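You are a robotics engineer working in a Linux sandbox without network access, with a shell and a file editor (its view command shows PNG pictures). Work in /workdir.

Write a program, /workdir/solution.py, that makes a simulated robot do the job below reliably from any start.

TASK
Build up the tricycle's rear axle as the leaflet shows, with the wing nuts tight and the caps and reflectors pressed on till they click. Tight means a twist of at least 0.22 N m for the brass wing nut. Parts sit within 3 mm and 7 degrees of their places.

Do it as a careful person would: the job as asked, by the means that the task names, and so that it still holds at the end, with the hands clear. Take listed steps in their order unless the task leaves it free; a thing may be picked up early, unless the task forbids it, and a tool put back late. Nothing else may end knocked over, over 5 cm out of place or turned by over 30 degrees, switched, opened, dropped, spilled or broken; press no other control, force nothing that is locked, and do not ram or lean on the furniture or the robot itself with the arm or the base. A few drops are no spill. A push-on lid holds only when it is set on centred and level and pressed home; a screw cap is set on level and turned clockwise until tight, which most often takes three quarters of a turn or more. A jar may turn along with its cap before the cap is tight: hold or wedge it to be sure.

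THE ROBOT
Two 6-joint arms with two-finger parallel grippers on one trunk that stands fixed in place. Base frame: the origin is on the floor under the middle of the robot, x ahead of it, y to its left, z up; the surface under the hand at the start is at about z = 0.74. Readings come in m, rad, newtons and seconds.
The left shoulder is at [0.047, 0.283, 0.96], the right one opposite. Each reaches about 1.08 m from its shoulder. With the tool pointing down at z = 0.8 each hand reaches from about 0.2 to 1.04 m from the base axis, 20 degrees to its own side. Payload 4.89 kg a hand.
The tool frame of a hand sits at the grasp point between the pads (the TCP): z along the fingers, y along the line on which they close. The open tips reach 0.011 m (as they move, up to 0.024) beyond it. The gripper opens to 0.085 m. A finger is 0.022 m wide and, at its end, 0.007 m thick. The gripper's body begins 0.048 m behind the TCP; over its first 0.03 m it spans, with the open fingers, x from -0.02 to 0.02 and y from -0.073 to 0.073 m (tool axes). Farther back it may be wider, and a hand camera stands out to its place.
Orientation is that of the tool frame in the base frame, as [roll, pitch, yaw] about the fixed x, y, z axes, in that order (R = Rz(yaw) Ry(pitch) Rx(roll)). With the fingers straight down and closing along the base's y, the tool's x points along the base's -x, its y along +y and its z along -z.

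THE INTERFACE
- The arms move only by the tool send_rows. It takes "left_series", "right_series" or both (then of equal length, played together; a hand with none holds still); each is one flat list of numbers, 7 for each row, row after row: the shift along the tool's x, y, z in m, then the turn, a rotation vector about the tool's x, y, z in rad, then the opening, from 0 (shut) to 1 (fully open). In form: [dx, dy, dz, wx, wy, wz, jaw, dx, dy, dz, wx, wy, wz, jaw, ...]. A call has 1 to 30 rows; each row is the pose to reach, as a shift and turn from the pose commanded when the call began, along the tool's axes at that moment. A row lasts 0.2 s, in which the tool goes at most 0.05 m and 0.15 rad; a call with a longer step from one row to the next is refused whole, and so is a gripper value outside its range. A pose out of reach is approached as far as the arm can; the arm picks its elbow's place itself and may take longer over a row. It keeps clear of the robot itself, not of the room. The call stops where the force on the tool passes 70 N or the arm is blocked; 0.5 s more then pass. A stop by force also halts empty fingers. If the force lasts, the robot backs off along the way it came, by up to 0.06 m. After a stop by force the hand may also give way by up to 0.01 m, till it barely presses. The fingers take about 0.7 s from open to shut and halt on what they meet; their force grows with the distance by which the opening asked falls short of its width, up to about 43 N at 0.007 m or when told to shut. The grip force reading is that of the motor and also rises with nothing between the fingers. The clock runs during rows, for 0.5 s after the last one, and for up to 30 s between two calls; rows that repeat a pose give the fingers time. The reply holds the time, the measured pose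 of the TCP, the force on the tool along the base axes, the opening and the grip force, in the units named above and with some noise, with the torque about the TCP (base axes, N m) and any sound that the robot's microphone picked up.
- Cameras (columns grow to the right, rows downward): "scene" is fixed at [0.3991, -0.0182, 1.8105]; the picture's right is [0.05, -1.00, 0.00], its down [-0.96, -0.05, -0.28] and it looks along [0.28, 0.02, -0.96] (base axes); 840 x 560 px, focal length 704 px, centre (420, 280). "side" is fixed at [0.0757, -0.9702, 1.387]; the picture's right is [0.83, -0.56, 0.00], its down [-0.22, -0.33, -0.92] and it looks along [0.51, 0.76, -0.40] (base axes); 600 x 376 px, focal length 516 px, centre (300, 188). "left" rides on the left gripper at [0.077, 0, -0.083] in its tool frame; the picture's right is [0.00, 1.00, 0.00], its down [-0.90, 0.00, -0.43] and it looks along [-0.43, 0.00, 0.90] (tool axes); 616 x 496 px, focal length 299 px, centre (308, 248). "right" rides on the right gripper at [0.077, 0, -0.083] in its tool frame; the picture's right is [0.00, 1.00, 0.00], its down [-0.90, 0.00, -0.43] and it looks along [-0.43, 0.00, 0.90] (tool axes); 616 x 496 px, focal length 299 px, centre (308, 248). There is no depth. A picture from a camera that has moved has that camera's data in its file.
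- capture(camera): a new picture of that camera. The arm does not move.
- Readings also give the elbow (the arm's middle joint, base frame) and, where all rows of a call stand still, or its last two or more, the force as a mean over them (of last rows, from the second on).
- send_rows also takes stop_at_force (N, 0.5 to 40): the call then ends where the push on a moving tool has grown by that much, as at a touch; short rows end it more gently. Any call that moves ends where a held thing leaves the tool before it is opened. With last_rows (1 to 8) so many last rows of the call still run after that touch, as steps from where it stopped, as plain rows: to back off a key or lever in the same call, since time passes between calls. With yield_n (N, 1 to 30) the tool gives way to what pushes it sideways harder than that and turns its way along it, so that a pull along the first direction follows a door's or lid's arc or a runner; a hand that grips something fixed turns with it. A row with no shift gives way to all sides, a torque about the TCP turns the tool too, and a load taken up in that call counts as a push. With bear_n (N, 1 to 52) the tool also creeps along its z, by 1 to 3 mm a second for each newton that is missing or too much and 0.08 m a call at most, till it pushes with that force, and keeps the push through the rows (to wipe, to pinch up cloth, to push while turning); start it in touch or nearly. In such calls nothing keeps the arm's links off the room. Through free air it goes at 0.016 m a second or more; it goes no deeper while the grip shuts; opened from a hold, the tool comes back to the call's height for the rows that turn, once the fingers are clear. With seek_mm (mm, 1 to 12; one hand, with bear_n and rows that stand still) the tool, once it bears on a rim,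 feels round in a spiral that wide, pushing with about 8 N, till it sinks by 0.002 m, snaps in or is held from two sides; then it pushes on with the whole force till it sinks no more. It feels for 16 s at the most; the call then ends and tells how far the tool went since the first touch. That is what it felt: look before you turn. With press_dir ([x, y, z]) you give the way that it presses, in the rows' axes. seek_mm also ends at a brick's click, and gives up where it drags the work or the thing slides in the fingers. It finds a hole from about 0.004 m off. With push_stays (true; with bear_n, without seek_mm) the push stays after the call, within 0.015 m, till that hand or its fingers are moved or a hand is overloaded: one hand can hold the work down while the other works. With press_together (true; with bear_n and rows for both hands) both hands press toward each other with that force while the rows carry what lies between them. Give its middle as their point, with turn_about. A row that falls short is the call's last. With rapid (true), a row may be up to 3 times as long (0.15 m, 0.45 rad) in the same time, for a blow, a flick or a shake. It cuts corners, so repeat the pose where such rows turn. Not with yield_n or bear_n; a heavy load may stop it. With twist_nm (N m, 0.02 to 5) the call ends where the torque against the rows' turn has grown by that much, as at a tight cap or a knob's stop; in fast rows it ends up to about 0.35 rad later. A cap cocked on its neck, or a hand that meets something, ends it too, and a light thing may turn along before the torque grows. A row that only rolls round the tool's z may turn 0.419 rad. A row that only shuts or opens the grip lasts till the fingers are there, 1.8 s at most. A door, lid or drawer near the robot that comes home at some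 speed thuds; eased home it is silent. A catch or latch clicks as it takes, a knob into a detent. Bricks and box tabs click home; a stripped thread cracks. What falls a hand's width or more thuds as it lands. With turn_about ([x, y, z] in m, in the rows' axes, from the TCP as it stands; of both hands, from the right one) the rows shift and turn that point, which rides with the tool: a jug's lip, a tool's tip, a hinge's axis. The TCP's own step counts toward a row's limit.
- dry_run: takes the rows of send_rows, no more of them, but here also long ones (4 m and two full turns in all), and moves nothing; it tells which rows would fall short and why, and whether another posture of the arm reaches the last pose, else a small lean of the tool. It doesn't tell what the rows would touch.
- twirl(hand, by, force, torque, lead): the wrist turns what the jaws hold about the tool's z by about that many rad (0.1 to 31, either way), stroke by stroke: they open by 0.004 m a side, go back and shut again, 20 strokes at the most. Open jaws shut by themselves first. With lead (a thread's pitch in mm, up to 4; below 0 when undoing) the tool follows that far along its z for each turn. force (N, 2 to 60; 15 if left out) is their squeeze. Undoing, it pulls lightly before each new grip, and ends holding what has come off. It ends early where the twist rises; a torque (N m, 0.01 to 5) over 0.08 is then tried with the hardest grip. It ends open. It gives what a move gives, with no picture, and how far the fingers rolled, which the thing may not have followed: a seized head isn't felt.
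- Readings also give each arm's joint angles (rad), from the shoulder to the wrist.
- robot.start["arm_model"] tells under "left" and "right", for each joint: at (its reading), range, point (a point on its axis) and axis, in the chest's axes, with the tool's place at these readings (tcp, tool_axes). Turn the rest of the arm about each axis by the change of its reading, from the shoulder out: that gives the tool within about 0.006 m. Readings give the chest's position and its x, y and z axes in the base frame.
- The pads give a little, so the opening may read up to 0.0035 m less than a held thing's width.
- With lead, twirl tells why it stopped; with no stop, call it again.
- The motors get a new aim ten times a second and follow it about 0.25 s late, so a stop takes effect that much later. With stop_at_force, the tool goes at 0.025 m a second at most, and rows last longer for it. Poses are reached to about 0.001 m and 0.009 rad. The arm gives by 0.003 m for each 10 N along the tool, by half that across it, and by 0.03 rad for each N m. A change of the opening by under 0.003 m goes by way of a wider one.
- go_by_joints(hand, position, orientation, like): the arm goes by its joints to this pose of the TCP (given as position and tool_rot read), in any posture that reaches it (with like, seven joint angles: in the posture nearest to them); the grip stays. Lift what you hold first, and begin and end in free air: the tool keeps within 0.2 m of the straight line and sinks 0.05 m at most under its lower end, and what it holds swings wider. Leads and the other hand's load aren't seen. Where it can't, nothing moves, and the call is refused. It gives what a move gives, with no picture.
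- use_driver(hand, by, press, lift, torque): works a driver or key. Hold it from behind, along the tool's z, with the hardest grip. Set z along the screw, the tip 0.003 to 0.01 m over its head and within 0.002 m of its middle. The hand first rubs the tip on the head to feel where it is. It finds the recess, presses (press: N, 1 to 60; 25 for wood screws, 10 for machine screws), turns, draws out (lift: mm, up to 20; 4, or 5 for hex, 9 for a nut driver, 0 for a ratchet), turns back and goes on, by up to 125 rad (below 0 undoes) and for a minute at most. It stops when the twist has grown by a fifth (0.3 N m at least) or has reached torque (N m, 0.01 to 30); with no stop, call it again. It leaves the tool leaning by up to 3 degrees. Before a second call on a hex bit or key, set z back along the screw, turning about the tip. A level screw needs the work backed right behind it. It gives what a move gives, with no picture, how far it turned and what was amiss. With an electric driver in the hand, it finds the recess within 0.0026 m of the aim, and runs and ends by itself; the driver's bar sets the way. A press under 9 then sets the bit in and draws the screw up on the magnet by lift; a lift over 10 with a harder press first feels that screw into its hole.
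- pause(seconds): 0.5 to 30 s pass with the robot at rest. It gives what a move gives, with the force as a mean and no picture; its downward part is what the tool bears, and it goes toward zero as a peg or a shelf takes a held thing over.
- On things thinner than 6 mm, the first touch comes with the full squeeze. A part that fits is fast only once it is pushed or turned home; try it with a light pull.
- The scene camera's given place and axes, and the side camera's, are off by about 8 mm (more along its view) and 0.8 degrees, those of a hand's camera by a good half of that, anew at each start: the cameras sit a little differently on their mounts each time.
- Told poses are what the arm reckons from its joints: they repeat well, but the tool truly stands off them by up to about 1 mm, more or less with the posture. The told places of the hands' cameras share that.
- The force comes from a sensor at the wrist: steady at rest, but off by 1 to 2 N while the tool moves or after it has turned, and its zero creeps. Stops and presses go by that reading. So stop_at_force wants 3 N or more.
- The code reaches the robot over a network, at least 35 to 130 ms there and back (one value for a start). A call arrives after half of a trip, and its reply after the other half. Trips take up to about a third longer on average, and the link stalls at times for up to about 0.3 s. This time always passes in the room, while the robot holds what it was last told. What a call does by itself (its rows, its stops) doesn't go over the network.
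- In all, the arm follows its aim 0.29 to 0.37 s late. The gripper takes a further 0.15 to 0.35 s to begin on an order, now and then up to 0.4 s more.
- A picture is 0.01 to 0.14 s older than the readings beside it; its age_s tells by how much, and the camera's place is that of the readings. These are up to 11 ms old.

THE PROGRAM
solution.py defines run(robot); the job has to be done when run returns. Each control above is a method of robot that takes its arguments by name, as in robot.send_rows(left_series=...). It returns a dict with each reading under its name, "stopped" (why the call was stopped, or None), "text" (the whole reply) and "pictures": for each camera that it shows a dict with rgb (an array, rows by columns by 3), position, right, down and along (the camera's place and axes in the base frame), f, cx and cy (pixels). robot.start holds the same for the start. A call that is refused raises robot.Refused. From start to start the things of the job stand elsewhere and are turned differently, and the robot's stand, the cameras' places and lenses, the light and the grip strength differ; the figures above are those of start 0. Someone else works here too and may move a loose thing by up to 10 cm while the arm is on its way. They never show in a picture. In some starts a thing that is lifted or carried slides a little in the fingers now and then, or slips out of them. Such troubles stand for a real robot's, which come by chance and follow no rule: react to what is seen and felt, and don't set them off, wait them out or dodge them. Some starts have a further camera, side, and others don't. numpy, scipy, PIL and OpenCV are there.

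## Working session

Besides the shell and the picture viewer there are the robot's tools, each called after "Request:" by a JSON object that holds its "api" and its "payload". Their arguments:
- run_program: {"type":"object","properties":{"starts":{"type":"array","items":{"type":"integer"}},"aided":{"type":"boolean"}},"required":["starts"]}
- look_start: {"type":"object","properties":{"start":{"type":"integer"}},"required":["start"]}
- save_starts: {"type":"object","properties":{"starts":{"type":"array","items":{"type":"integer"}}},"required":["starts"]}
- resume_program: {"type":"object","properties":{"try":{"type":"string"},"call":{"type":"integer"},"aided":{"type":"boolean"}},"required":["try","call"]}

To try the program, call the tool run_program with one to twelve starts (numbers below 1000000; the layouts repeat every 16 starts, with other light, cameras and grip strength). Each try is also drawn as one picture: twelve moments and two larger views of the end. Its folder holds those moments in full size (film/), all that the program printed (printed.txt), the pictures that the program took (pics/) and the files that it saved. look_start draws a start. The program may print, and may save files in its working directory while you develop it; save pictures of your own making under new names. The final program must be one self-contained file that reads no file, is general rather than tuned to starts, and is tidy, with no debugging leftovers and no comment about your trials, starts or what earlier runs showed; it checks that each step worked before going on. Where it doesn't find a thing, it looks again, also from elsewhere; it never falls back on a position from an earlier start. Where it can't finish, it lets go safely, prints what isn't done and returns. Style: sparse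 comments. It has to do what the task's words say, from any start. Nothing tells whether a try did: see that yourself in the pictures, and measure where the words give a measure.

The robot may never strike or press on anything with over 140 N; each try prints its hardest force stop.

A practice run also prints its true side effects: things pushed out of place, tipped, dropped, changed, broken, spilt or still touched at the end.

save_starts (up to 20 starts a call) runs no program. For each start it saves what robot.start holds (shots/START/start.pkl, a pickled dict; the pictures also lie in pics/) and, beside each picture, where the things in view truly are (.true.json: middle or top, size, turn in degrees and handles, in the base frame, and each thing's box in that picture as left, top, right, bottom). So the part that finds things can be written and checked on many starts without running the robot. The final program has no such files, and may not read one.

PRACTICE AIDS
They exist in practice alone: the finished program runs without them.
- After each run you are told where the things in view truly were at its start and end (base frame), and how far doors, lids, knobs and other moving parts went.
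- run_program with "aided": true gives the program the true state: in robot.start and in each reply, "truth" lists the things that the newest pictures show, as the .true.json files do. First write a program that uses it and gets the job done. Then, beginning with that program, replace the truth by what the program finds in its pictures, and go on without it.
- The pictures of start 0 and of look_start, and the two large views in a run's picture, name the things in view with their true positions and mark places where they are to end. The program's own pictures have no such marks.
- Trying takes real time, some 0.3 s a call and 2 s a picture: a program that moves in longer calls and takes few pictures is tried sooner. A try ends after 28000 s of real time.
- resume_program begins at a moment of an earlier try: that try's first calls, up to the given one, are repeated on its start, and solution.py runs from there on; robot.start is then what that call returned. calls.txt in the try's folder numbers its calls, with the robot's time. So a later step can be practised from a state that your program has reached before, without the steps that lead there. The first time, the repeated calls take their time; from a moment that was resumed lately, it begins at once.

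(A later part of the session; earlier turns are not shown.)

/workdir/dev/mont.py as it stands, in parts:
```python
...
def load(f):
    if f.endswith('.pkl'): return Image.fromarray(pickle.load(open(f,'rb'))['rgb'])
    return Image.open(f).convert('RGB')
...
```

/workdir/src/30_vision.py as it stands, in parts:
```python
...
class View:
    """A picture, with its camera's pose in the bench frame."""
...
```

```bash
cd /workdir && cat src/50_hand.py dev/lib.py dev/rec.py dev/e8.py
```

```text
# ---------------------------------------------------------------- one arm

CAMERA = mm(77, 0, -83)
CAMERA_AXIS = unit(np.array([-0.43, 0, 0.9]))
UPPER_ARM, FOREARM, WRIST_ASIDE, WRIST_AHEAD, HAND_LENGTH = 0.425, 0.392, 0.134, 0.1, 0.242
ROLL_LIMIT = np.radians(168)


class Hand:
    def __init__(self, robot, name, side, frame, obstacles):
        self.robot, self.name, self.side, self.obstacles = robot, name, side, obstacles
        self.seat, self.gain = np.zeros(6), 1.0
        self.load = None
        self.heard = ''
        self.reply = robot.start
        self.set_frame(frame)
        self.opening = min(self.gap, OPEN)

    def set_frame(self, frame):
        start = self.robot.start
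        self.frame, self.back = frame, exp(-Z * frame[3])
        shoulder = np.add(start['chest position'], start['arm_model'][self.name]['point'][0])
        self.shoulder = self.back @ (shoulder - frame[:3])
        self.read(self.reply)

    def read(self, reply):
        def reading(key):
            return np.array(reply[f'{self.name}_{key}'])

        self.reply, self.stopped = reply, reply['stopped']
        self.p = self.back @ (reading('position') - self.frame[:3])
        self.R = self.back @ Rotation.from_euler('xyz', reading('tool_rot')).as_matrix()
        self.force = self.back @ reading('contact_force')
        self.torque = self.back @ reading('wrist_torque')
        self.gap = float(reading('finger_gap'))
        self.heard += ' '.join(line for line in reply['text'].split('\n') if line.startswith('heard'))

    def look(self):
        picture = self.robot.capture(camera=self.name)['pictures'][self.name]
        return View(picture, self.frame, self.seat, self.gain)

    # -- what the arm can do

    def wrist(self, p, pointing):
        """The wrist's centre, the normal of the arm's plane and the axis of the middle wrist joint."""
        centre = p - HAND_LENGTH * pointing
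        x, y, _ = centre - self.shoulder
        heading = np.arctan2(y, x) + self.side * np.arcsin(min(1, WRIST_ASIDE / np.hypot(x, y)))
        inward = self.side * np.array([np.sin(heading), -np.cos(heading), 0])
        return centre, inward, -self.side * unit(np.cross(pointing, inward))

    def roll(self, p, R):
        ahead = self.wrist(p, R[:, 2])[2]
        return np.arctan2(ahead @ R[:, 1], -ahead @ R[:, 0])

    def spare_reach(self, p, R):
        """How much farther the arm could stretch; below zero if it cannot take this pose."""
        centre, inward, ahead = self.wrist(p, R[:, 2])
        if abs(inward @ R[:, 2]) > 0.95 or ahead @ R[:, 0] > -np.cos(ROLL_LIMIT):
            return -1.0
        return UPPER_ARM + FOREARM - 0.0008 - norm(centre - WRIST_AHEAD * ahead - WRIST_ASIDE * inward - self.shoulder)

    def clearance(self, p, R, gap, boxes, load=None):
        centre, inward, ahead = self.wrist(p, R[:, 2])
        root = centre - WRIST_AHEAD * ahead - WRIST_ASIDE * inward
        links = np.vstack([centre + np.outer([0, -0.05, -0.11], ahead), root + np.outer([0.07, -0.01], inward),
                           root + np.outer([0.07, 0.14], unit(self.shoulder - root))])
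        groups = [(fingers(PAD, gap), 0), (fingers(KNUCKLE, gap), 0.002), (BODY, 0.005)]
        if load is not None:
            groups.append((load, 0))
        groups = [(points @ R.T + p, margin) for points, margin in groups] + [(links, 0.06)]
        margins = np.concatenate([np.full(len(points), margin) for points, margin in groups])
        return (distance(np.vstack([points for points, _ in groups]), boxes) - margins).min()

    def leg(self, start, end):
        """Poses along a straight line, a row apart, with the wrist rolling the way it is free to."""
        lean = [swing(-Z, R[:, 2]) for _, R in (start, end)]
        roll = [self.roll(*start), self.roll(*end)]

        def pose(t):
            p = start[0] + t * (end[0] - start[0])
            z = exp(lean[0] + t * (lean[1] - lean[0])) @ -Z
            x = exp(z * (roll[0] + t * (roll[1] - roll[0]))) @ -self.wrist(p, z)[2]
            return p, np.c_[x, np.cross(z, x), z]

        ts = np.linspace(0, 1, 25)
        coarse = [pose(t) for t in ts]
        steps = [max(norm(b[0] - a[0]) / 0.045, norm(log(a[1].T @ b[1])) / 0.13, 1e-6)
                 for a, b in zip(coarse, coarse[1:])]
        along = np.r_[0, np.cumsum(steps)]
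        return [pose(t) for t in np.interp(np.linspace(0, along[-1], int(along[-1]) + 2)[1:], along, ts)]

    def route(self, p, R, gap):
        """The lowest way up, across and down that keeps clear of everything."""
        boxes, ends = self.obstacles(), [(self.p, self.R), (p, R)]

        def room(pose):
            return self.clearance(*pose, gap, boxes, self.load)

        def raised(p, R, height, back):
            p = np.r_[p[:2], max(p[2], height)]
            home = unit((self.shoulder - p) * [1, 1, 0])
            steps = [p + home * d for d in back + np.arange(0, 0.3, 0.005)]
            return next((q for q in steps if self.spare_reach(q, R) > 0), steps[-1]), R

        needs = [min(0.015, room(pose) - 0.002) for pose in ends]
        for back, height in itertools.product((0, 0.06), (0, 0.1, 0.13, 0.16, 0.19, 0.22, 0.25, 0.3, 0.36)):
            a, b = [raised(*pose, height, back) for pose in ends]
            poses = []
            for start, end, need in ((ends[0], a, needs[0]), (a, b, 0.015), (b, ends[1], needs[1])):
                if norm(start[0] - end[0]) < 1e-6 and start is not a:
                    continue
                leg = self.leg(start, end)
                between = [(u[0] + t * (v[0] - u[0]), v[1]) for u, v in zip([start] + leg, leg) for t in (0.33, 0.67, 1)]
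                if not all(self.spare_reach(*pose) > 0 and room(pose) > need for pose in between):
                    break
                poses += leg + leg[-1:]
            else:
                return poses
        raise Retry(f'the {self.name} hand has no clear way')

    # -- moving

    def play(self, rows, **options):
        """Rows of (position, orientation, opening), taken from where the tool stands now."""
        origin = self.p, self.R
        for i in range(0, len(rows), 30):
            series = [np.r_[origin[1].T @ (p - origin[0]), log(origin[1].T @ R), np.clip(opening / OPEN, 0, 1)]
                      for p, R, opening in rows[i:i + 30]]
            *origin, self.opening = rows[i:i + 30][-1]
            self.read(self.robot.send_rows(**{f'{self.name}_series': np.ravel(series).tolist()}, **options))
            if self.stopped:
                break

    def travel(self, p, R, opening=None):
        opening = self.opening if opening is None else opening
        self.play([(*pose, opening) for pose in self.route(p, R, opening or self.gap)])

    def move(self, p, R=None, step=0.02, **options):
        """In a straight line."""
        spin = np.zeros(3) if R is None else log(self.R.T @ R)
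        n = int(max(norm(p - self.p) / step, norm(spin) / 0.13)) + 1
        rows = [(self.p + (p - self.p) * k / n, self.R @ exp(spin * k / n), self.opening) for k in range(1, n + 1)]
        self.play(rows if options else rows + rows[-1:], **options)

    def set_opening(self, opening):
        self.play([(self.p, self.R, opening)] * 2)

    def eye_pose(self, target, R, reach):
        return target - R @ (CAMERA + CAMERA_AXIS * reach), R

    def park(self):
        spot = mm(-260, self.side * 490, 280)
        if norm(self.p - spot) > 0.02:
            self.travel(spot, tool(-self.side * 60, 10))

    def calibrate(self):
        s, views, spots = self.side, [], []
        stations = [((-110, 300), 0, 25, 0.27), ((-110, 260), 85, 15, 0.23), ((-130, 260), 0, -25, 0.22),
                    ((-60, 150), -45, 25, 0.25), ((-130, 220), -95, 15, 0.2),
                    ((-130, 290), 40, 0, 0.2), ((-130, 290), -50, -15, 0.2), ((-140, 240), 0, 35, 0.2)]
        for (x, y), yaw, tilt, reach in stations:
            p, R = self.eye_pose(mm(x, s * y, 10), tool(s * yaw, tilt), reach)
            for _ in range(20):
                if self.spare_reach(p, R) < 0.01:
                    p = p - 0.015 * X
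                elif self.clearance(p, R, OPEN, self.obstacles()) < 0.03:
                    p = p + 0.015 * Z
            self.travel(p, R, OPEN)
            view = self.look()
            if not views:
                self.gain = view.wood_gain()
                view.balance(self.gain)
            views.append(view)
            spots.append(find_screws(view))
            if len(views) >= 5:
                frame, seat, hits = fit_screws(views, spots, self.frame, self.seat)
                if (hits >= 3).sum() >= 5:
                    self.seat = seat
                    return self.set_frame(frame)
        raise GiveUp(f'the {self.name} camera does not find the screws of the fixtures')
import glob, pickle, json, time, sys, os
for _f in sorted(glob.glob('/workdir/src/*.py')): exec(compile(open(_f).read(), _f, 'exec'))
np.set_printoptions(precision=2, suppress=True, linewidth=170)
def trueO(s):
    for t in json.load(open(f'/workdir/shots/{s%16}/pics/000_scene.true.json'))['things']:
        if 'reflector' in t['name']: return np.array([t['centre'][0]+.158,t['centre'][1]+.27,.74])
def show(T,cols,f='/workdir/v/a.png'):
    T=T+[T[0]*0]*(-len(T)%cols)
    cv2.imwrite(f,np.vstack([np.hstack(T[i:i+cols]) for i in range(0,len(T),cols)])[...,::-1])

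import pickle, time, json
np.set_printoptions(precision=2, suppress=True, linewidth=170)
_look, _shots = Hand.look, []
def _saving_look(self):
    import inspect
    v = _look(self)
    who = [f.function for f in inspect.stack()[1:4]]
    _shots.append(dict(n=len(_shots), hand=self.name, who=who, tag=getattr(self, 'tag', ''), p=self.p, R=self.R, gap=self.gap, frame=self.frame, seat=self.seat, gain=self.gain,
                       told=v.told, q=self.reply[self.name + '_joint angles'], t=self.reply['t']))
    pickle.dump(_shots, open('shots.pkl', 'wb'))
    return v
Hand.look = _saving_look
SECOND = [(-204,-14),(-30,-228),(-15,-420),(-130,-150),(-59,-130),(-78,-166),(-40,-267),(165,-255),(-12,-180),(-185,-427),(-215,-380),(-197,-451),(26,-430),(5,-162),(-94,-146),(-41,-220)]
FIRST = [(21,-188),(19,-155),(178,-261),(-81,-145),(-214,-304),(54,-209),(-97,-214),(-178,-434),(-70,-428),(-151,-231),(154,-280),(18,-425),(-111,-442),(-48,-126),(-63,-198),(-143,-327)]
def run(robot):
    T = robot.start['truth']
    O = next(np.array(t['centre']) - mm(-158, -270, 21) for t in T if 'reflector' in t['name'])
    n1 = next(np.array(t['centre']) - O for t in T if 'nut' in t['name'])
    k = int(np.argmin([norm(mm(*f) - n1[:2]) for f in FIRST]))
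    frame, score = find_bench([View(robot.start['pictures'][c]) for c in ('scene', 'left', 'right')])
    boxes = FIXTURES + pair((-22, 122), (338, 362), (0, 152)) + [box((-224, 80), (-480, 420), (0, 50))]
    H = [Hand(robot, n, s, frame, lambda: boxes) for n, s in (('left', 1), ('right', -1))]
    for A in H:
        try: A.calibrate()
        except GiveUp as e: print(e)
        print(A.name, (A.frame - np.r_[O, 0]) * 1e3, A.seat * 1e3, len(_shots), A.reply['t'])
        if A.side > 0: A.park()
    A.tag = 'survey'
    A.travel(mm(-120, -300, 280), tool(0, 8), OPEN); A.look()
    for i, c in enumerate((FIRST[k], SECOND[k])):
        c = mm(*c, 12); A.tag = f'nut{i}'
        cands = []
        for yaw, tilt in itertools.product(range(-120, 121, 30), (-15, 0, 15, 30)):
            for d in (0.18, 0.23, 0.3):
                p, R = A.eye_pose(c, tool(yaw, tilt), d); o = p + R @ CAMERA
                if A.spare_reach(p, R) > 0.005 and A.clearance(p, R, OPEN, boxes) > 0.016 and distance(c + np.outer(np.linspace(0.2, 1, 20), o - c), boxes[:-1]).min() > 0.012:
                    cands.append((p, R, unit(o - c), d)); break
        done = []
        for j in range(3):
            p, R, u, d = min(cands, key=lambda v: v[3] * 200 + norm(log(A.R.T @ v[1])) * 12 + 0.3 * angle(v[2], Z) - min([angle(v[2], w) for w in done] + [45]) * 1.5)
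            done.append(u); A.travel(p, R); A.look()
    print(A.reply['t'])
    if k == 0:
        p, R = mm(-100, -200, 150), tool(90, -15)
        A.travel(p, R)
        for j in range(10):
            print((A.p - p) * 1e3, log(A.R @ R.T) * 1e3); A.move(p, R if j < 5 else None)
        for j in range(5):
            print((A.p - p) * 1e3, log(A.R @ R.T) * 1e3); A.move(A.p + Y * 0.002 * (j > 1))
```

```bash
cd /workdir && cat dev/base.py dev/sk.py dev/e4.py dev/e5.py dev/e6.py dev/e7.py
```

```text
import pickle, time
import numpy as np
from scipy.spatial.transform import Rotation as Rot

DOWN = np.diag([-1.0, 1.0, -1.0])
def rx(a): return Rot.from_rotvec([a, 0, 0]).as_matrix()
def ry(a): return Rot.from_rotvec([0, a, 0]).as_matrix()
def rz(a): return Rot.from_rotvec([0, 0, a]).as_matrix()
def V(*a): return np.array(a, float)
rad = np.radians
np.set_printoptions(precision=4, suppress=True, linewidth=160)

class Arm:
    def __init__(self, robot, name):
        self.robot, self.name = robot, name
        self.read(robot.start)
        self.p, self.R = self.mp.copy(), self.mR.copy()
        self.jaw = min(1.0, self.gap / 0.085)
    def read(self, r):
        n = self.name
        self.last = r
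        self.mp = np.array(r[n + '_position'])
        self.mR = Rot.from_euler('xyz', r[n + '_tool_rot']).as_matrix()
        self.f = np.array(r[n + '_contact_force'])
        self.tq = np.array(r[n + '_wrist_torque'])
        self.gap = r[n + '_finger_gap']
        self.q = np.array(r[n + '_joint angles'])
    def sync(self):
        self.p, self.R = self.mp.copy(), self.mR.copy()
    def rows(self, poses, **kw):
        flat = []
        for p, R, j in poses:
            flat += list(self.R.T @ (p - self.p)) + list(Rot.from_matrix(self.R.T @ R).as_rotvec()) + [j]
        r = self.robot.send_rows(**{self.name + '_series': [float(x) for x in flat]}, **kw)
        self.read(r)
        self.p, self.R, self.jaw = poses[-1][0].copy(), poses[-1][1].copy(), poses[-1][2]
        if r['stopped']:
            pass
            self.sync()
        return r
    def move(self, p=None, R=None, jaw=None, step=0.04, turn=0.14, hold=0, **kw):
        p = self.p if p is None else np.array(p, float)
        R = self.R if R is None else R
        jaw = self.jaw if jaw is None else jaw
        w = Rot.from_matrix(self.R.T @ R).as_rotvec()
        n = int(max(1, np.ceil(np.linalg.norm(p - self.p) / step), np.ceil(np.linalg.norm(w) / turn)))
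        P = [(self.p + (p - self.p) * k / n, self.R @ Rot.from_rotvec(w * k / n).as_matrix(), jaw) for k in range(1, n + 1)]
        P += [P[-1]] * hold
        for i in range(0, len(P), 30):
            r = self.rows(P[i:i + 30], **kw)
            if r['stopped']: break
        return r
    def shot(self, tag):
        r = self.robot.capture(camera=self.name)
        pic = r['pictures'][self.name]
        pic = dict(pic); pic['tcp'] = self.mp; pic['R'] = self.mR; pic['gap'] = self.gap
        pickle.dump(pic, open(f'{tag}.pkl', 'wb'))
        return pic
CAMP = V(0.077, 0, -0.083)
CAMA = V(-0.4289, 0, 0.9034)
def look_pose(target, R, dist):
    return np.array(target) - R @ (CAMP + CAMA * dist)

class Kin:
    def __init__(self, start, name):
        m = start['arm_model'][name]
        self.use = [0, 1, 3, 4, 5, 6]
        self.at = np.array(m['at'])[self.use]
        self.lim = np.array(m['range'])[self.use]
        o = np.array(start['chest position'])
        self.pt = np.array(m['point'])[self.use] + o
        self.ax = np.array(m['axis'])[self.use]
        self.ax /= np.linalg.norm(self.ax, axis=1)[:, None]
        self.tcp = np.array(m['tcp']) + o
        self.R0 = Rot.from_matrix(np.array(m['tool_axes']).T).as_matrix()
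    def fk(self, q):
        R, t = np.eye(3), np.zeros(3)
        P, A = [], []
        for Ri, c, a in zip(Rot.from_rotvec(self.ax * (q - self.at)[:, None]).as_matrix(), self.pt, self.ax):
            P.append(R @ c + t); A.append(R @ a)
            t = t + R @ (c - Ri @ c); R = R @ Ri
        return R @ self.tcp + t, R @ self.R0, np.array(P), np.array(A)
    def ik(self, p, R, q=None):
        q = (self.at if q is None else q).copy()
        for _ in range(80):
            x, Rx, P, A = self.fk(q)
            e = np.r_[p - x, 0.3 * Rot.from_matrix(R @ Rx.T).as_rotvec()]
            if np.linalg.norm(e) < 2e-4: return q
            J = np.r_[np.cross(A, x - P).T, 0.3 * A.T]
            d = J.T @ np.linalg.solve(J @ J.T + 1e-4 * np.eye(6), e)
            q = np.clip(q + d * min(1, 0.3 / np.abs(d).max()), self.lim[:, 0], self.lim[:, 1])
        return None

def tip(gap): return float(np.sqrt(0.05715 ** 2 - (gap / 2 - 0.0047) ** 2) - 0.0328)
def heard(r): return [l.replace('the force on the tool changed by as much as was asked; the commanded pose now lies on the row\'s line, as far along as the tool got', 'TOUCH') for l in r['text'].split('\n') if not l.startswith(('left', 'right', 'chest', 't:'))]
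def go(A, p, R=None, jaw=None, **kw):
    A.sync(); kw.setdefault('hold', 1)
    return A.move(p, R, jaw, **kw)
def rep(A, tag, p=None):
    print(f"{tag:10s} t={A.last['t']}", 'pos', (A.mp - (A.O if p is None else p)) * 1e3, 'f', A.f, 'gap', A.gap, A.last[A.name + '_grasp_force'], heard(A.last))
def over(A, p, R, jaw=None, h=0.26):
    z = A.O[2] + h
    go(A, V(A.mp[0], A.mp[1], max(z, A.mp[2])), hold=0)
    go(A, V(p[0], p[1], z), R, jaw, hold=0)
def creep(A, p, R, d, steps=(0.008, 0.004, 0.002, 0)):
    for s in steps:
        go(A, p - d * s, R)
    print('   err', (A.mp - p) * 1e3, Rot.from_matrix(A.mR @ R.T).as_rotvec() * 1e3)
def grip(A, jaw):
    A.rows([(A.p, A.R, jaw)] * 2)
Z = V(0, 0, 1)
def pick(A, c, R, off, width, tag, extra=0.012):
    p = c - R @ off
    over(A, p, R, (width + extra) / 0.085)
    creep(A, p, R, -Z, (0.03, 0.003, 0))
    grip(A, 0); rep(A, 'grip', p)
    off = A.mR.T @ (c - A.mp); off[1] = 0
    A.shot(tag + '_0')
    A.move(A.p + Z * 0.03, step=0.005); rep(A, 'lift', p)
    return off
def truth(A, name):
    r = A.robot.capture(camera='scene')
    for t in r['truth']:
        if name in t['name']: print('   TRUE', t['name'], np.array(t['centre']) - A.O, t['yaw'], t['tilt'])
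def park(A, s):
    over(A, V(0.6, s * 0.45, 0), A.R, h=0.3)
def slide_on(A, s, tag, c, R, off, width, half, end, force=6):
    O = A.O
    off = pick(A, O + c, R, off, width, tag)
    d = V(0, -s, 0)
    p = O + V(-0.003, s * (0.175 + half), 0.1) - R @ off
    over(A, p - d * 0.015, R)
    creep(A, p - d * 0.002, R, d, (0.013, 0.005, 0.002, 0)); rep(A, 'pre', p)
    A.shot(tag + '_1')
    A.move(A.p + d * 0.008, step=0.001, stop_at_force=4); rep(A, 'enter', p)
    A.shot(tag + '_2')
    if not A.last['stopped']:
        A.move(A.p + d * (0.175 + half - end), step=0.004, stop_at_force=force); rep(A, 'home', p)
    print('   centre', A.mp + A.mR @ off - O)
    if tag.startswith('cap'):
        A.rows([(A.p, A.R, 0)] * 10, bear_n=30, press_dir=list(A.R.T @ d)); rep(A, 'press', p)
        print('   centre', A.mp + A.mR @ off - O)
        A.move(A.p - d * 0.004); rep(A, 'relax', p)
    A.shot(tag + '_3')
    grip(A, (width + 0.01) / 0.085)
    go(A, A.mp - A.mR[:, 2] * 0.03, step=0.01)
    A.shot(tag + '_4')
def rim(s, lean): return rx(rad(-s * lean)) @ rz(rad(-s * 90)) @ DOWN
def setup(robot):
    H = {1: Arm(robot, 'left'), -1: Arm(robot, 'right')}
    for A in H.values(): A.O = V(0.8, 0.04, 0.74)
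    return H, H[1].O
def run(robot):
    H, O = setup(robot)
    park(H[1], 1)
    for tag, c, off, w, half, end in [('spacer', (-.157, .04, .0172), (-.002, 0, .021), .017, .012, .095), ('washer', (-.157, .09, .0225), (-.002, 0, .019), .028, .001, .108),
                                       ('wheel', (.05, .35, .08), (0, 0, .075), .024, .019, .128), ('washer2', (-.157, .13, .0225), (-.002, 0, .019), .028, .001, .148)]:
        for s in (-1, 1):
            print(tag, s)
            R = rim(s, 0 if tag == 'spacer' else 15) if tag != 'wheel' else ry(rad(-15)) @ DOWN
            slide_on(H[s], s, f'{tag}{s}', V(*c) * V(1, s, 1), R, V(*off), w, half, end)
            park(H[s], s)
        truth(H[1], tag[:5])
def run(robot):
    H, O = setup(robot)
    for s in (-1, 1):
        A = H[s]; R = rim(s, 15 if s < 0 else 25); tag = f'pin{s}'; print(tag)
        off = pick(A, O + V(-0.1, -0.325 + s * 0.05, 0.042), R, V(-0.004, 0, 0.02), 0.009, tag)
        p = O + V(-0.003, s * 0.158, 0.105 + 0.031) - R @ off
        over(A, p, R)
        creep(A, p + Z * 0.003, R, -Z, (0.013, 0.004, 0)); rep(A, 'pre', p); A.shot(tag + '_1')
        A.move(A.p - Z * 0.025, step=0.002, stop_at_force=4); rep(A, 'enter', p); A.shot(tag + '_2')
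        grip(A, 0.02 / 0.085); go(A, A.mp - A.mR[:, 2] * 0.03, step=0.01); A.shot(tag + '_4')
        park(A, s)
    truth(A, 'pin')
    for s in (-1, 1):
        print('cap', s)
        slide_on(H[s], s, f'cap{s}', V(-.157, s * .1795, .0215), rim(s, 15), V(-.002, 0, .02), .026, .0095, .17)
        park(H[s], s)
    truth(A, 'cap')
    A = H[1]; R = rim(1, 0); tag = 'tread'; print(tag)
    off = pick(A, O + V(-0.14, 0.325, 0.024), R, V(0, 0, tip(0.056) - 0.003), 0.056, tag)
    p = O + V(-0.003, 0, 0.134) - R @ off
    over(A, p, R)
    creep(A, p + Z * 0.003, R, -Z, (0.013, 0.004, 0)); rep(A, 'pre', p); A.shot(tag + '_1')
    A.move(A.p - Z * 0.022, step=0.002, stop_at_force=4); rep(A, 'enter', p); A.shot(tag + '_2')
    grip(A, 0.066 / 0.085); go(A, A.mp - A.mR[:, 2] * 0.03, step=0.01); A.shot(tag + '_4')
    park(A, 1)
    truth(A, 'tread')
    for s in (-1, 1):
        A = H[s]; R = ry(rad(-25)) @ DOWN; tag = f'refl{s}'; print(tag)
        off = pick(A, O + V(-0.158, -0.325 + s * 0.055, 0.021), R, V(-0.004, 0, 0.02), 0.025, tag)
        p = O + V(-0.065 - 0.0055, s * 0.048, 0.1027) - R @ off
        d = V(1, 0, 0)
        over(A, p - d * 0.015, R)
        creep(A, p - d * 0.002, R, d, (0.013, 0.004, 0)); rep(A, 'pre', p); A.shot(tag + '_1')
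        A.move(A.p + d * 0.012, step=0.001, stop_at_force=4); rep(A, 'enter', p)
        A.rows([(A.p, A.R, 0)] * 10, bear_n=30, press_dir=list(A.R.T @ d)); rep(A, 'press', p); A.shot(tag + '_2')
        A.move(A.p - d * 0.004); rep(A, 'relax', p)
        grip(A, 0.035 / 0.085); go(A, A.mp - A.mR[:, 2] * 0.03, step=0.01); A.shot(tag + '_4')
        park(A, s)
    truth(A, 'refl')
def run(robot):
    H, O = setup(robot)
    park(H[-1], -1)
    A = H[1]; R = rim(1, 0); tag = 'tread'; print(tag)
    off = pick(A, O + V(-0.14, 0.325, 0.024), R, V(0, 0, tip(0.056) - 0.003), 0.056, tag)
    p = O + V(-0.003, 0, 0.134) - R @ off
    over(A, p, R)
    creep(A, p + Z * 0.003, R, -Z, (0.013, 0.004, 0))
    A.move(A.p - Z * 0.022, step=0.002, stop_at_force=4); rep(A, 'enter', p)
    grip(A, 0.066 / 0.085); go(A, A.mp - A.mR[:, 2] * 0.03, step=0.01); A.shot(tag + '_4')
    park(A, 1)
    A = H[-1]; tag = 'nut'
    R = rz(rad(52.4)) @ DOWN
    off = pick(A, V(0.5964, 0.026, 0.74), R, V(0, 0, 0.0275), 0.017, tag, 0.008)
    R = rz(rad(90)) @ DOWN
    p = O + V(-0.003, -0.058, 0.131) - R @ off
    over(A, p, R)
    creep(A, p + Z * 0.004, R, -Z, (0.013, 0.004, 0)); rep(A, 'pre', p); A.shot(tag + '_1')
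    A.move(A.p - Z * 0.012, step=0.001, stop_at_force=4); rep(A, 'enter', p); A.shot(tag + '_2')
    A.move(None, rz(rad(-85)) @ DOWN, turn=0.3, bear_n=5); rep(A, 'turn', p); print(A.tq, A.q); A.shot(tag + '_3')
    for i in range(4):
        r = robot.twirl(hand='right', by=12, force=15, torque=0.3, lead=1.25); A.read(r); rep(A, 'twirl', p); print(A.tq, A.q)
        A.shot(tag + f'_t{i}')
        if 'tight' in r['text'] or r['stopped']: break
def run(robot):
    H, O = setup(robot)
    A = H[-1]; tag = 'nut'
    p = O + V(-0.003, -0.058, 0); p[2] = A.mp[2]
    def Ry(a): return rz(rad(a)) @ DOWN
    A.jaw = 0
    grip(A, 0.052 / 0.085)
    go(A, p + Z * 0.001, Ry(-85)); rep(A, 'open', p)
    go(A, p + Z * 0.001, Ry(-85)); rep(A, 'open', p)
    def roll(a, b, jaw, step): return [(A.p, Ry(x), jaw) for x in np.linspace(a, b, int(np.ceil(abs(a - b) / step)) + 1)[1:]]
    def ang(): return np.degrees(np.arctan2(-A.mR[1, 0], -A.mR[0, 0]))
    a = -85
    for i in range(16):
        A.rows(roll(a, 100, 0.052 / 0.085, 23) + [(A.p, Ry(100), 0.021 / 0.085)])
        r = A.rows(roll(100, -116, 0.021 / 0.085, 20), twist_nm=0.08); rep(A, 'stroke', p); print('    ', ang(), A.tq)
        if i % 2 == 0 or r['stopped']: A.shot(f'nut_s{i:02d}')
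        if r['stopped']: break
        a = -116
        A.rows([(A.p, A.R, 0.052 / 0.085), (A.p - Z * 0.0006, A.R, 0.052 / 0.085)])
    for i in range(25):
        A.rows([(A.p, rz(rad(-3)) @ A.R, A.jaw)]); print(ang(), A.tq, A.f, heard(A.last))
        if A.tq[2] > 0.33: break
    A.shot('nut_end')
```

View /workdir/start0/pics/000_scene.png

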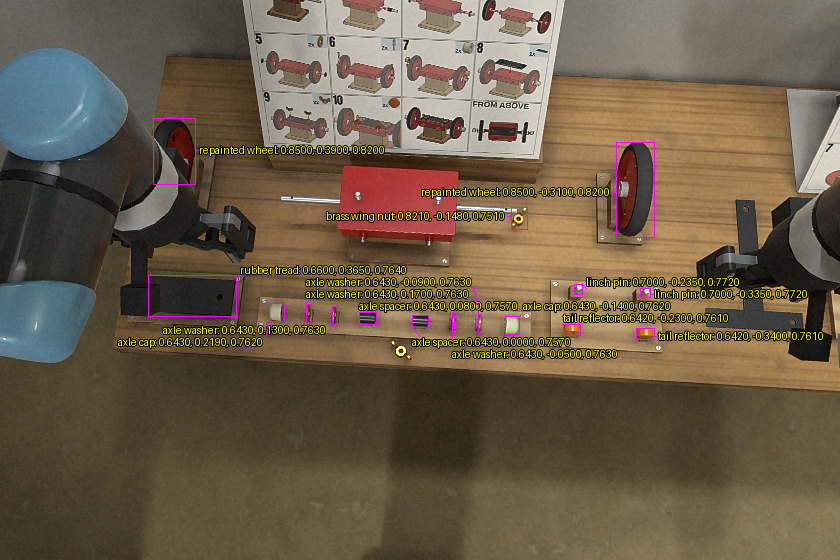

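```bash
cd /workdir && ls runs/* | head -120; cat runs/010_start16/calls.txt | head -20
```

```text
runs/002_start0:
calls.txt
film
film.png
leaf0.pkl
leaf1.pkl
leaf2.pkl
leaf3.pkl
leaf4.pkl
pics
printed.txt
solution.py

runs/003_start0:
axle_a.pkl
axle_b.pkl
axle_c.pkl
body_a.pkl
body_b.pkl
calls.txt
film
film.png
nut_a.pkl
nut_b.pkl
nut_c.pkl
pics
pins_a.pkl
pins_b.pkl
pins_c.pkl
pins_d.pkl
printed.txt
rack_a.pkl
rack_b.pkl
rack_c.pkl
rack_d.pkl
solution.py
tread_a.pkl
tread_b.pkl
tread_c.pkl
wheel_a.pkl
wheel_b.pkl
wheel_c.pkl

runs/004_start0:
calls.txt
film
film.png
grip0.pkl
grip1.pkl
grip2.pkl
grip3.pkl
pics
printed.txt
solution.py

runs/005_start0:
calls.txt
film
film.png
pics
printed.txt
solution.py

runs/006_start0:
calls.txt
film
film.png
pics
printed.txt
solution.py
spacer-1_0.pkl
spacer-1_1.pkl
spacer-1_2.pkl
spacer-1_3.pkl
spacer-1_4.pkl
spacer1_0.pkl
spacer1_1.pkl
spacer1_2.pkl
spacer1_3.pkl
spacer1_4.pkl
washer-1_0.pkl
washer-1_1.pkl
washer-1_2.pkl
washer-1_3.pkl
washer-1_4.pkl
washer1_0.pkl
washer1_1.pkl
washer1_2.pkl
washer1_3.pkl
washer1_4.pkl
washer2-1_0.pkl
washer2-1_1.pkl
washer2-1_2.pkl
washer2-1_3.pkl
washer2-1_4.pkl
washer21_0.pkl
washer21_1.pkl
washer21_2.pkl
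washer21_3.pkl
washer21_4.pkl
wheel-1_0.pkl
wheel-1_1.pkl
wheel-1_2.pkl
wheel-1_3.pkl
wheel-1_4.pkl
wheel1_0.pkl
wheel1_1.pkl
wheel1_2.pkl
wheel1_3.pkl
wheel1_4.pkl

runs/007_start0:
calls.txt
cap-1_0.pkl
cap-1_1.pkl
cap-1_2.pkl
cap-1_3.pkl
cap-1_4.pkl
cap1_0.pkl
cap1_1.pkl
1 3.5 s send_rows
2 3.6 s capture
3 7.1 s send_rows
4 7.2 s capture
5 10.8 s send_rows
6 11.0 s capture
7 13.8 s send_rows
8 13.9 s capture
9 16.3 s send_rows
10 16.4 s capture
11 21.4 s send_rows
12 21.5 s capture
13 25.4 s send_rows
14 27.6 s send_rows
15 27.7 s capture
16 31.1 s send_rows
17 31.2 s capture
18 34.8 s send_rows
19 35.0 s capture
20 37.8 s send_rows
```

```bash
cd /workdir && cat >> dev/lib.py <<'EOF'
def load_run(d):
    shots = pickle.load(open(d + '/shots.pkl', 'rb'))
    files = [f for f in sorted(glob.glob(d + '/pics/*.png')) if not os.path.basename(f).startswith('000') and ('left' in f or 'right' in f)]
    assert len(files) == len(shots), (len(files), len(shots))
    for s, f in zip(shots, files): s['file'] = f
    return shots
def picture(f):
    j = json.load(open(f[:-4] + '.json')); j['rgb'] = cv2.imread(f)[..., ::-1]
    return j
def view_of(s, frame=None, seat=None):
    return View(picture(s['file']), s['frame'] if frame is None else frame, s['seat'] if seat is None else seat, s['gain'])
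EOF
cat runs/010_start16/pics/001_left.json; ls runs/010_start16/pics | head -30; cat runs/010_start16/printed.txt | head -30
```

```text
000_left.json
000_left.png
000_right.json
000_right.png
000_scene.json
000_scene.png
000_side.json
000_side.png
002_left.json
002_left.png
005_left.json
005_left.png
007_left.json
007_left.png
010_left.json
010_left.png
012_left.json
012_left.png
015_left.json
015_left.png
019_right.json
019_right.png
021_right.json
021_right.png
024_right.json
024_right.png
026_right.json
026_right.png
029_right.json
029_right.png
scipy/ndimage/_measurements.py:1550: RuntimeWarning: invalid value encountered in scalar divide
  results = [sum_labels(input * grids[dir].astype(float), labels, index) / normalizer
left [-0.96 -0.87  0.3  -3.71] [ 2.29  3.89 -1.3  -2.69 -4.   -1.88] 6 21.4
right [-0.4  -0.22  0.48  0.84] [ 0.63 -0.64  4.78  4.22  1.61  3.95] 11 40.3
63.3
[-0.27 -0.69 -0.38] [-2.19  3.47 -4.97]
[ 0.13  1.01 -0.08] [-2.2   1.53  3.55]
[-0.37 -0.39 -0.38] [ 1.81 -7.33  4.92]
[-0.27 -0.49  0.92] [ 6.81  5.4  -4.47]
[ 0.63  0.11 -0.18] [-1.2   1.54 -4.45]
[ 0.63  0.11 -0.18] [-1.2   1.54  3.55]
[-0.27 -0.29 -0.28] [-1.2   1.54  3.55]
[-0.27 -0.29 -0.28] [-1.2   1.54  3.55]
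[0.23 1.11 0.72] [-1.2   1.54  3.55]
[-0.27 -0.39 -0.58] [-1.2   1.54  3.55]
[-0.27 -0.39 -0.58] [-1.2   1.54  3.55]
[-0.27 -0.39 -0.58] [-1.2   1.54  3.55]
[-0.27 -0.39 -0.58] [-1.2   1.54  3.55]
[-0.27  2.11 -0.18] [-1.2   1.54  3.55]
[ 0.43  3.51 -0.08] [-1.2   1.54  3.55]cat: runs/010_start16/pics/001_left.json: No such file or directory
```

```bash
cd /workdir && cat > dev/e9.py <<'EOF'
import pickle
import numpy as np
from scipy.spatial.transform import Rotation as Rot
def run(robot):
    rng = np.random.default_rng(0)
    out = []
    c = np.zeros(3); Rc = np.eye(3)
    def go(t, w=np.zeros(3), tag='', n=1, **kw):
        nonlocal c, Rc
        R = Rot.from_rotvec(w).as_matrix()
        rows = []
        for k in range(1, n + 1):
            rows += list(Rc.T @ (t - c) * k / n) + list(Rot.from_matrix(Rc.T @ R).as_rotvec() * k / n) + [1.0]
        r = robot.send_rows(right_series=[float(x) for x in rows + rows[-7:]], **kw)
        c, Rc = np.array(t, float), R
        out.append((tag, c.copy(), np.array(w), np.array(r['right_position']), np.array(r['right_tool_rot']), np.array(r['right_joint angles']), np.array(r['right_contact_force'])))
    for ax in range(3):
        for k in list(range(0, 14)) + list(range(13, -1, -1)):
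            go(np.eye(3)[ax] * k * 0.00025, tag=f'p{ax}')
    for k in range(10):
        go(rng.normal(size=3) * 0.01, tag='away'); go(np.zeros(3), tag='back')
    for k in range(8):
        go(np.array([0.008, 0, 0]), tag='away'); go(np.zeros(3), tag='guard', n=8, stop_at_force=5)
    for ax in (0, 2):
        for k in list(range(0, 10)) + list(range(9, -1, -1)):
            go(np.zeros(3), np.eye(3)[ax] * k * 0.0025, tag=f'r{ax}')
    pickle.dump((robot.start['right_position'], out), open('id.pkl', 'wb'))
EOF
cp dev/e9.py solution.py
```

```text
(no output)
```

Request:
{"api": "run_program", "payload": {"starts": [16], "aided": true}}

```text
start 16: the program ran to its end; ended at 193 s after 160 calls; force stops 0; side effects: none; picture: runs/011_start16/film.png
truly, at the start (base frame, m): axle spacer middle [0.643, 0.08, 0.757], turned 0.0 degrees; axle washer middle [0.643, 0.13, 0.763], turned 0.0 degrees; axle washer middle [0.643, 0.17, 0.763], turned 0.0 degrees; repainted wheel middle [0.85, 0.39, 0.82], turned 0.0 degrees; linch pin middle [0.7, -0.235, 0.772], turned -90.0 degrees; axle spacer middle [0.643, 0.0, 0.757], turned 0.0 degrees; axle washer middle [0.643, -0.05, 0.763], turned 0.0 degrees; axle washer middle [0.643, -0.09, 0.763], turned 0.0 degrees; repainted wheel middle [0.85, -0.31, 0.82], turned 0.0 degrees; linch pin middle [0.7, -0.335, 0.772], turned -90.0 degrees; rubber tread middle [0.66, 0.365, 0.764], turned -90.0 degrees; axle cap middle [0.643, 0.219, 0.762], turned 0.0 degrees; tail reflector middle [0.642, -0.23, 0.761], turned -90.0 degrees; brass wing nut middle [0.821, -0.148, 0.751], turned 147.0 degrees; axle cap middle [0.643, -0.14, 0.762], turned 0.0 degrees; tail reflector middle [0.642, -0.34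, 0.761], turned -90.0 degrees
truly, at the end (base frame, m): axle spacer middle [0.643, 0.08, 0.757], turned 0.0 degrees; axle washer middle [0.643, 0.13, 0.763], turned 0.0 degrees; axle washer middle [0.643, 0.17, 0.763], turned 0.0 degrees; repainted wheel middle [0.85, 0.39, 0.82], turned 0.0 degrees; linch pin middle [0.7, -0.235, 0.772], turned -90.0 degrees; axle spacer middle [0.643, 0.0, 0.757], turned 0.0 degrees; axle washer middle [0.643, -0.05, 0.763], turned 0.0 degrees; axle washer middle [0.643, -0.09, 0.763], turned 0.0 degrees; repainted wheel middle [0.85, -0.31, 0.82], turned 0.0 degrees; linch pin middle [0.7, -0.335, 0.772], turned -90.0 degrees; rubber tread middle [0.66, 0.365, 0.764], turned -90.0 degrees; axle cap middle [0.643, 0.219, 0.762], turned 0.0 degrees; tail reflector middle [0.642, -0.23, 0.761], turned -90.0 degrees; brass wing nut middle [0.821, -0.148, 0.751], turned 147.0 degrees; axle cap middle [0.643, -0.14, 0.762], turned 0.0 degrees; tail reflector middle [0.642, -0.34, 0.761], turned -90.0 degrees
```

```bash
cd /workdir && python -c "
import pickle,numpy as np
np.set_printoptions(precision=1,suppress=True,linewidth=200)
p0,o=pickle.load(open('runs/011_start16/id.pkl','rb'))
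print(p0)
for tag in ['p0','p1','p2','back','guard']:
    r=[x for x in o if x[0]==tag]
    print(tag); print(np.array([(x[3]-p0)*1e3 for x in r]).T)
for tag in ['r0','r2']:
    r=[x for x in o if x[0]==tag]
    print(tag); print(np.array([((x[4]-o[0][4]+np.pi)%(2*np.pi)-np.pi)*1e3 for x in r]).T.round().astype(int))
r=[x for x in o if x[0]=='away']
print(np.array([(x[3]-p0-x[1]*[-1,1,-1])*1e3 for x in r]).T)
"
```

```text
[0.5709, -0.3671, 1.1005]
p0
[[ 0.2  0.2  0.2  0.2 -0.6 -0.6 -0.6 -0.6 -0.6 -1.8 -1.8 -1.8 -1.8 -3.  -2.9 -2.9 -2.  -2.  -2.  -2.  -1.1 -1.2 -1.2 -0.7 -0.7 -0.7  0.4  0.4]
 [ 0.2  0.2  0.2  0.2 -0.3 -0.3 -0.3 -0.3 -0.3  0.2  0.2  0.2  0.2 -0.1 -0.1 -0.1  0.1  0.1  0.1  0.1  0.6  0.5  0.5 -0.4 -0.4 -0.4  0.3  0.3]
 [ 0.1  0.1  0.1  0.1  0.1  0.1  0.1  0.1  0.1  0.4  0.3  0.3  0.3  0.1  0.1  0.1  0.2  0.3  0.3  0.3  0.2  0.2  0.2  0.2  0.2  0.2  0.2  0.2]]
p1
[[ 0.4  0.4  0.4  0.4 -0.1 -0.1 -0.1 -0.1 -0.1  0.4  0.4  0.4  0.4  0.2  0.2  0.2  0.3  0.3  0.3  0.3 -0.1 -0.1 -0.1 -0.1 -0.1 -0.1  0.4  0.4]
 [ 0.3  0.3  0.3  0.3  1.   1.   1.   1.   1.   2.6  2.5  2.5  2.5  3.1  3.1  3.1  2.2  2.3  2.3  2.3  1.   1.   1.   1.   1.1  1.1  0.2  0.2]
 [ 0.2  0.2  0.2  0.2  0.2  0.2  0.2  0.2  0.2  0.2  0.2  0.2  0.2  0.3  0.3  0.3  0.3  0.3  0.3  0.3  0.4  0.3  0.4  0.4  0.4  0.4  0.3  0.3]]
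p2
[[ 0.4  0.4  0.4  0.4  0.4  0.4  0.4  0.2  0.2  0.2  0.2  0.3  0.3  0.3  0.3  0.3  0.3  0.3  0.2  0.2  0.2  0.2  0.2  0.2  0.2  0.2  0.2  0.2]
 [ 0.2  0.2  0.1  0.1  0.1  0.1  0.1  0.1  0.1  0.1  0.1  0.2  0.2  0.2  0.2  0.2  0.2  0.2 -0.1 -0.1 -0.1 -0.1 -0.1  0.3  0.3  0.3  0.3  0.3]
 [ 0.3  0.3 -0.7 -0.7 -0.7 -0.7 -0.7 -1.5 -1.5 -1.5 -1.5 -2.5 -2.5 -2.5 -2.5 -2.5 -2.5 -2.5 -1.4 -1.4 -1.4 -1.4 -1.4 -0.4 -0.4 -0.4 -0.4 -0.4]]
back
[[ 0.1  0.2  0.2  0.   0.3  0.1  0.3  0.1  0.  -0.1]
 [ 0.   0.   0.3  0.2  0.3  0.   0.  -0.2  0.4  0.5]
 [-0.2  0.  -0.3  0.2  0.6  0.3  0.3  0.5 -0.3  0.3]]
guard
[[ 0.6  0.1  0.1  0.5  0.6  0.4  0.2  0.3]
 [-0.2 -0.2  0.1  0.  -0.2 -0.2 -0.2  0.3]
 [-0.3  0.   0.3  0.1  0.3  0.3 -0.2 -0.2]]
r0
[[ 0  0  0  7  7  7 18 18 18 18 18 18 18 18 18  9  9  9 -4 -4]
 [ 0  0  0  3  3  3  0  0  0  0  0  0  0  0  0 -4 -4 -4  1  1]
 [ 0  0  0  0  0  0  0  0  0  0  0  0  0  0  0  0  0  0  1  1]]
r2
[[ -4  -4  -4  -3  -3  -3  -3  -4  -4  -4  -4  -4  -4  -4  -4  -3  -3  -3  -4  -4]
 [ -1   1  -1   1   1   1   1   2   2   2   2   2   2   2   2   2   2   2   1   1]
 [  1   1   1  -9  -9  -9  -9 -17 -17 -17 -17 -17 -17 -17 -17  -8  -8  -8   0   0]]
[[ 0.3 -0.3 -0.2  0.2  0.1 -0.1 -0.2 -0.2  0.2  0.1  0.2  0.6  0.8 -0.   0.3 -0.   0.2 -0. ]
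 [-0.3  0.3  0.   0.3 -0.1 -0.2 -0.2  0.3  0.4 -0.1  0.2 -0.1  0.2  0.1  0.  -0.4 -0.6 -0.3]
 [ 0.2  0.1 -0.2  0.  -0.3 -0.3 -0.3  0.1 -0.2 -0.3 -0.1 -0.4 -0.4 -0.2 -0.2  0.   0.1  0.1]]
```

```bash
cd /workdir && ls -la --time-style=full-iso runs/011_start16 | head; cat src/*.py dev/rec.py dev/e8.py > solution.py
```

```text
total 1408
drwxr-xr-x  4 agent agent    4096 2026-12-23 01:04:16.214585173 +0000 .
drwxr-xr-x 13 agent agent    4096 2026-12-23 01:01:07.414577209 +0000 ..
-rw-r--r--  1 agent agent    3317 1970-01-01 00:00:00.000000000 +0000 calls.txt
drwxr-xr-x  2 agent agent    4096 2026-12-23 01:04:16.130585169 +0000 film
-rw-r--r--  1 agent agent 1353141 1970-01-01 00:00:00.000000000 +0000 film.png
-rw-r--r--  1 agent agent   58402 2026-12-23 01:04:05.530584722 +0000 id.pkl
drwxr-xr-x  2 agent agent    4096 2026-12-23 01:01:08.059963511 +0000 pics
-rw-r--r--  1 agent agent       0 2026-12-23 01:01:07.958026578 +0000 printed.txt
-rw-r--r--  1 agent agent    1369 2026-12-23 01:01:07.420015683 +0000 solution.py
```

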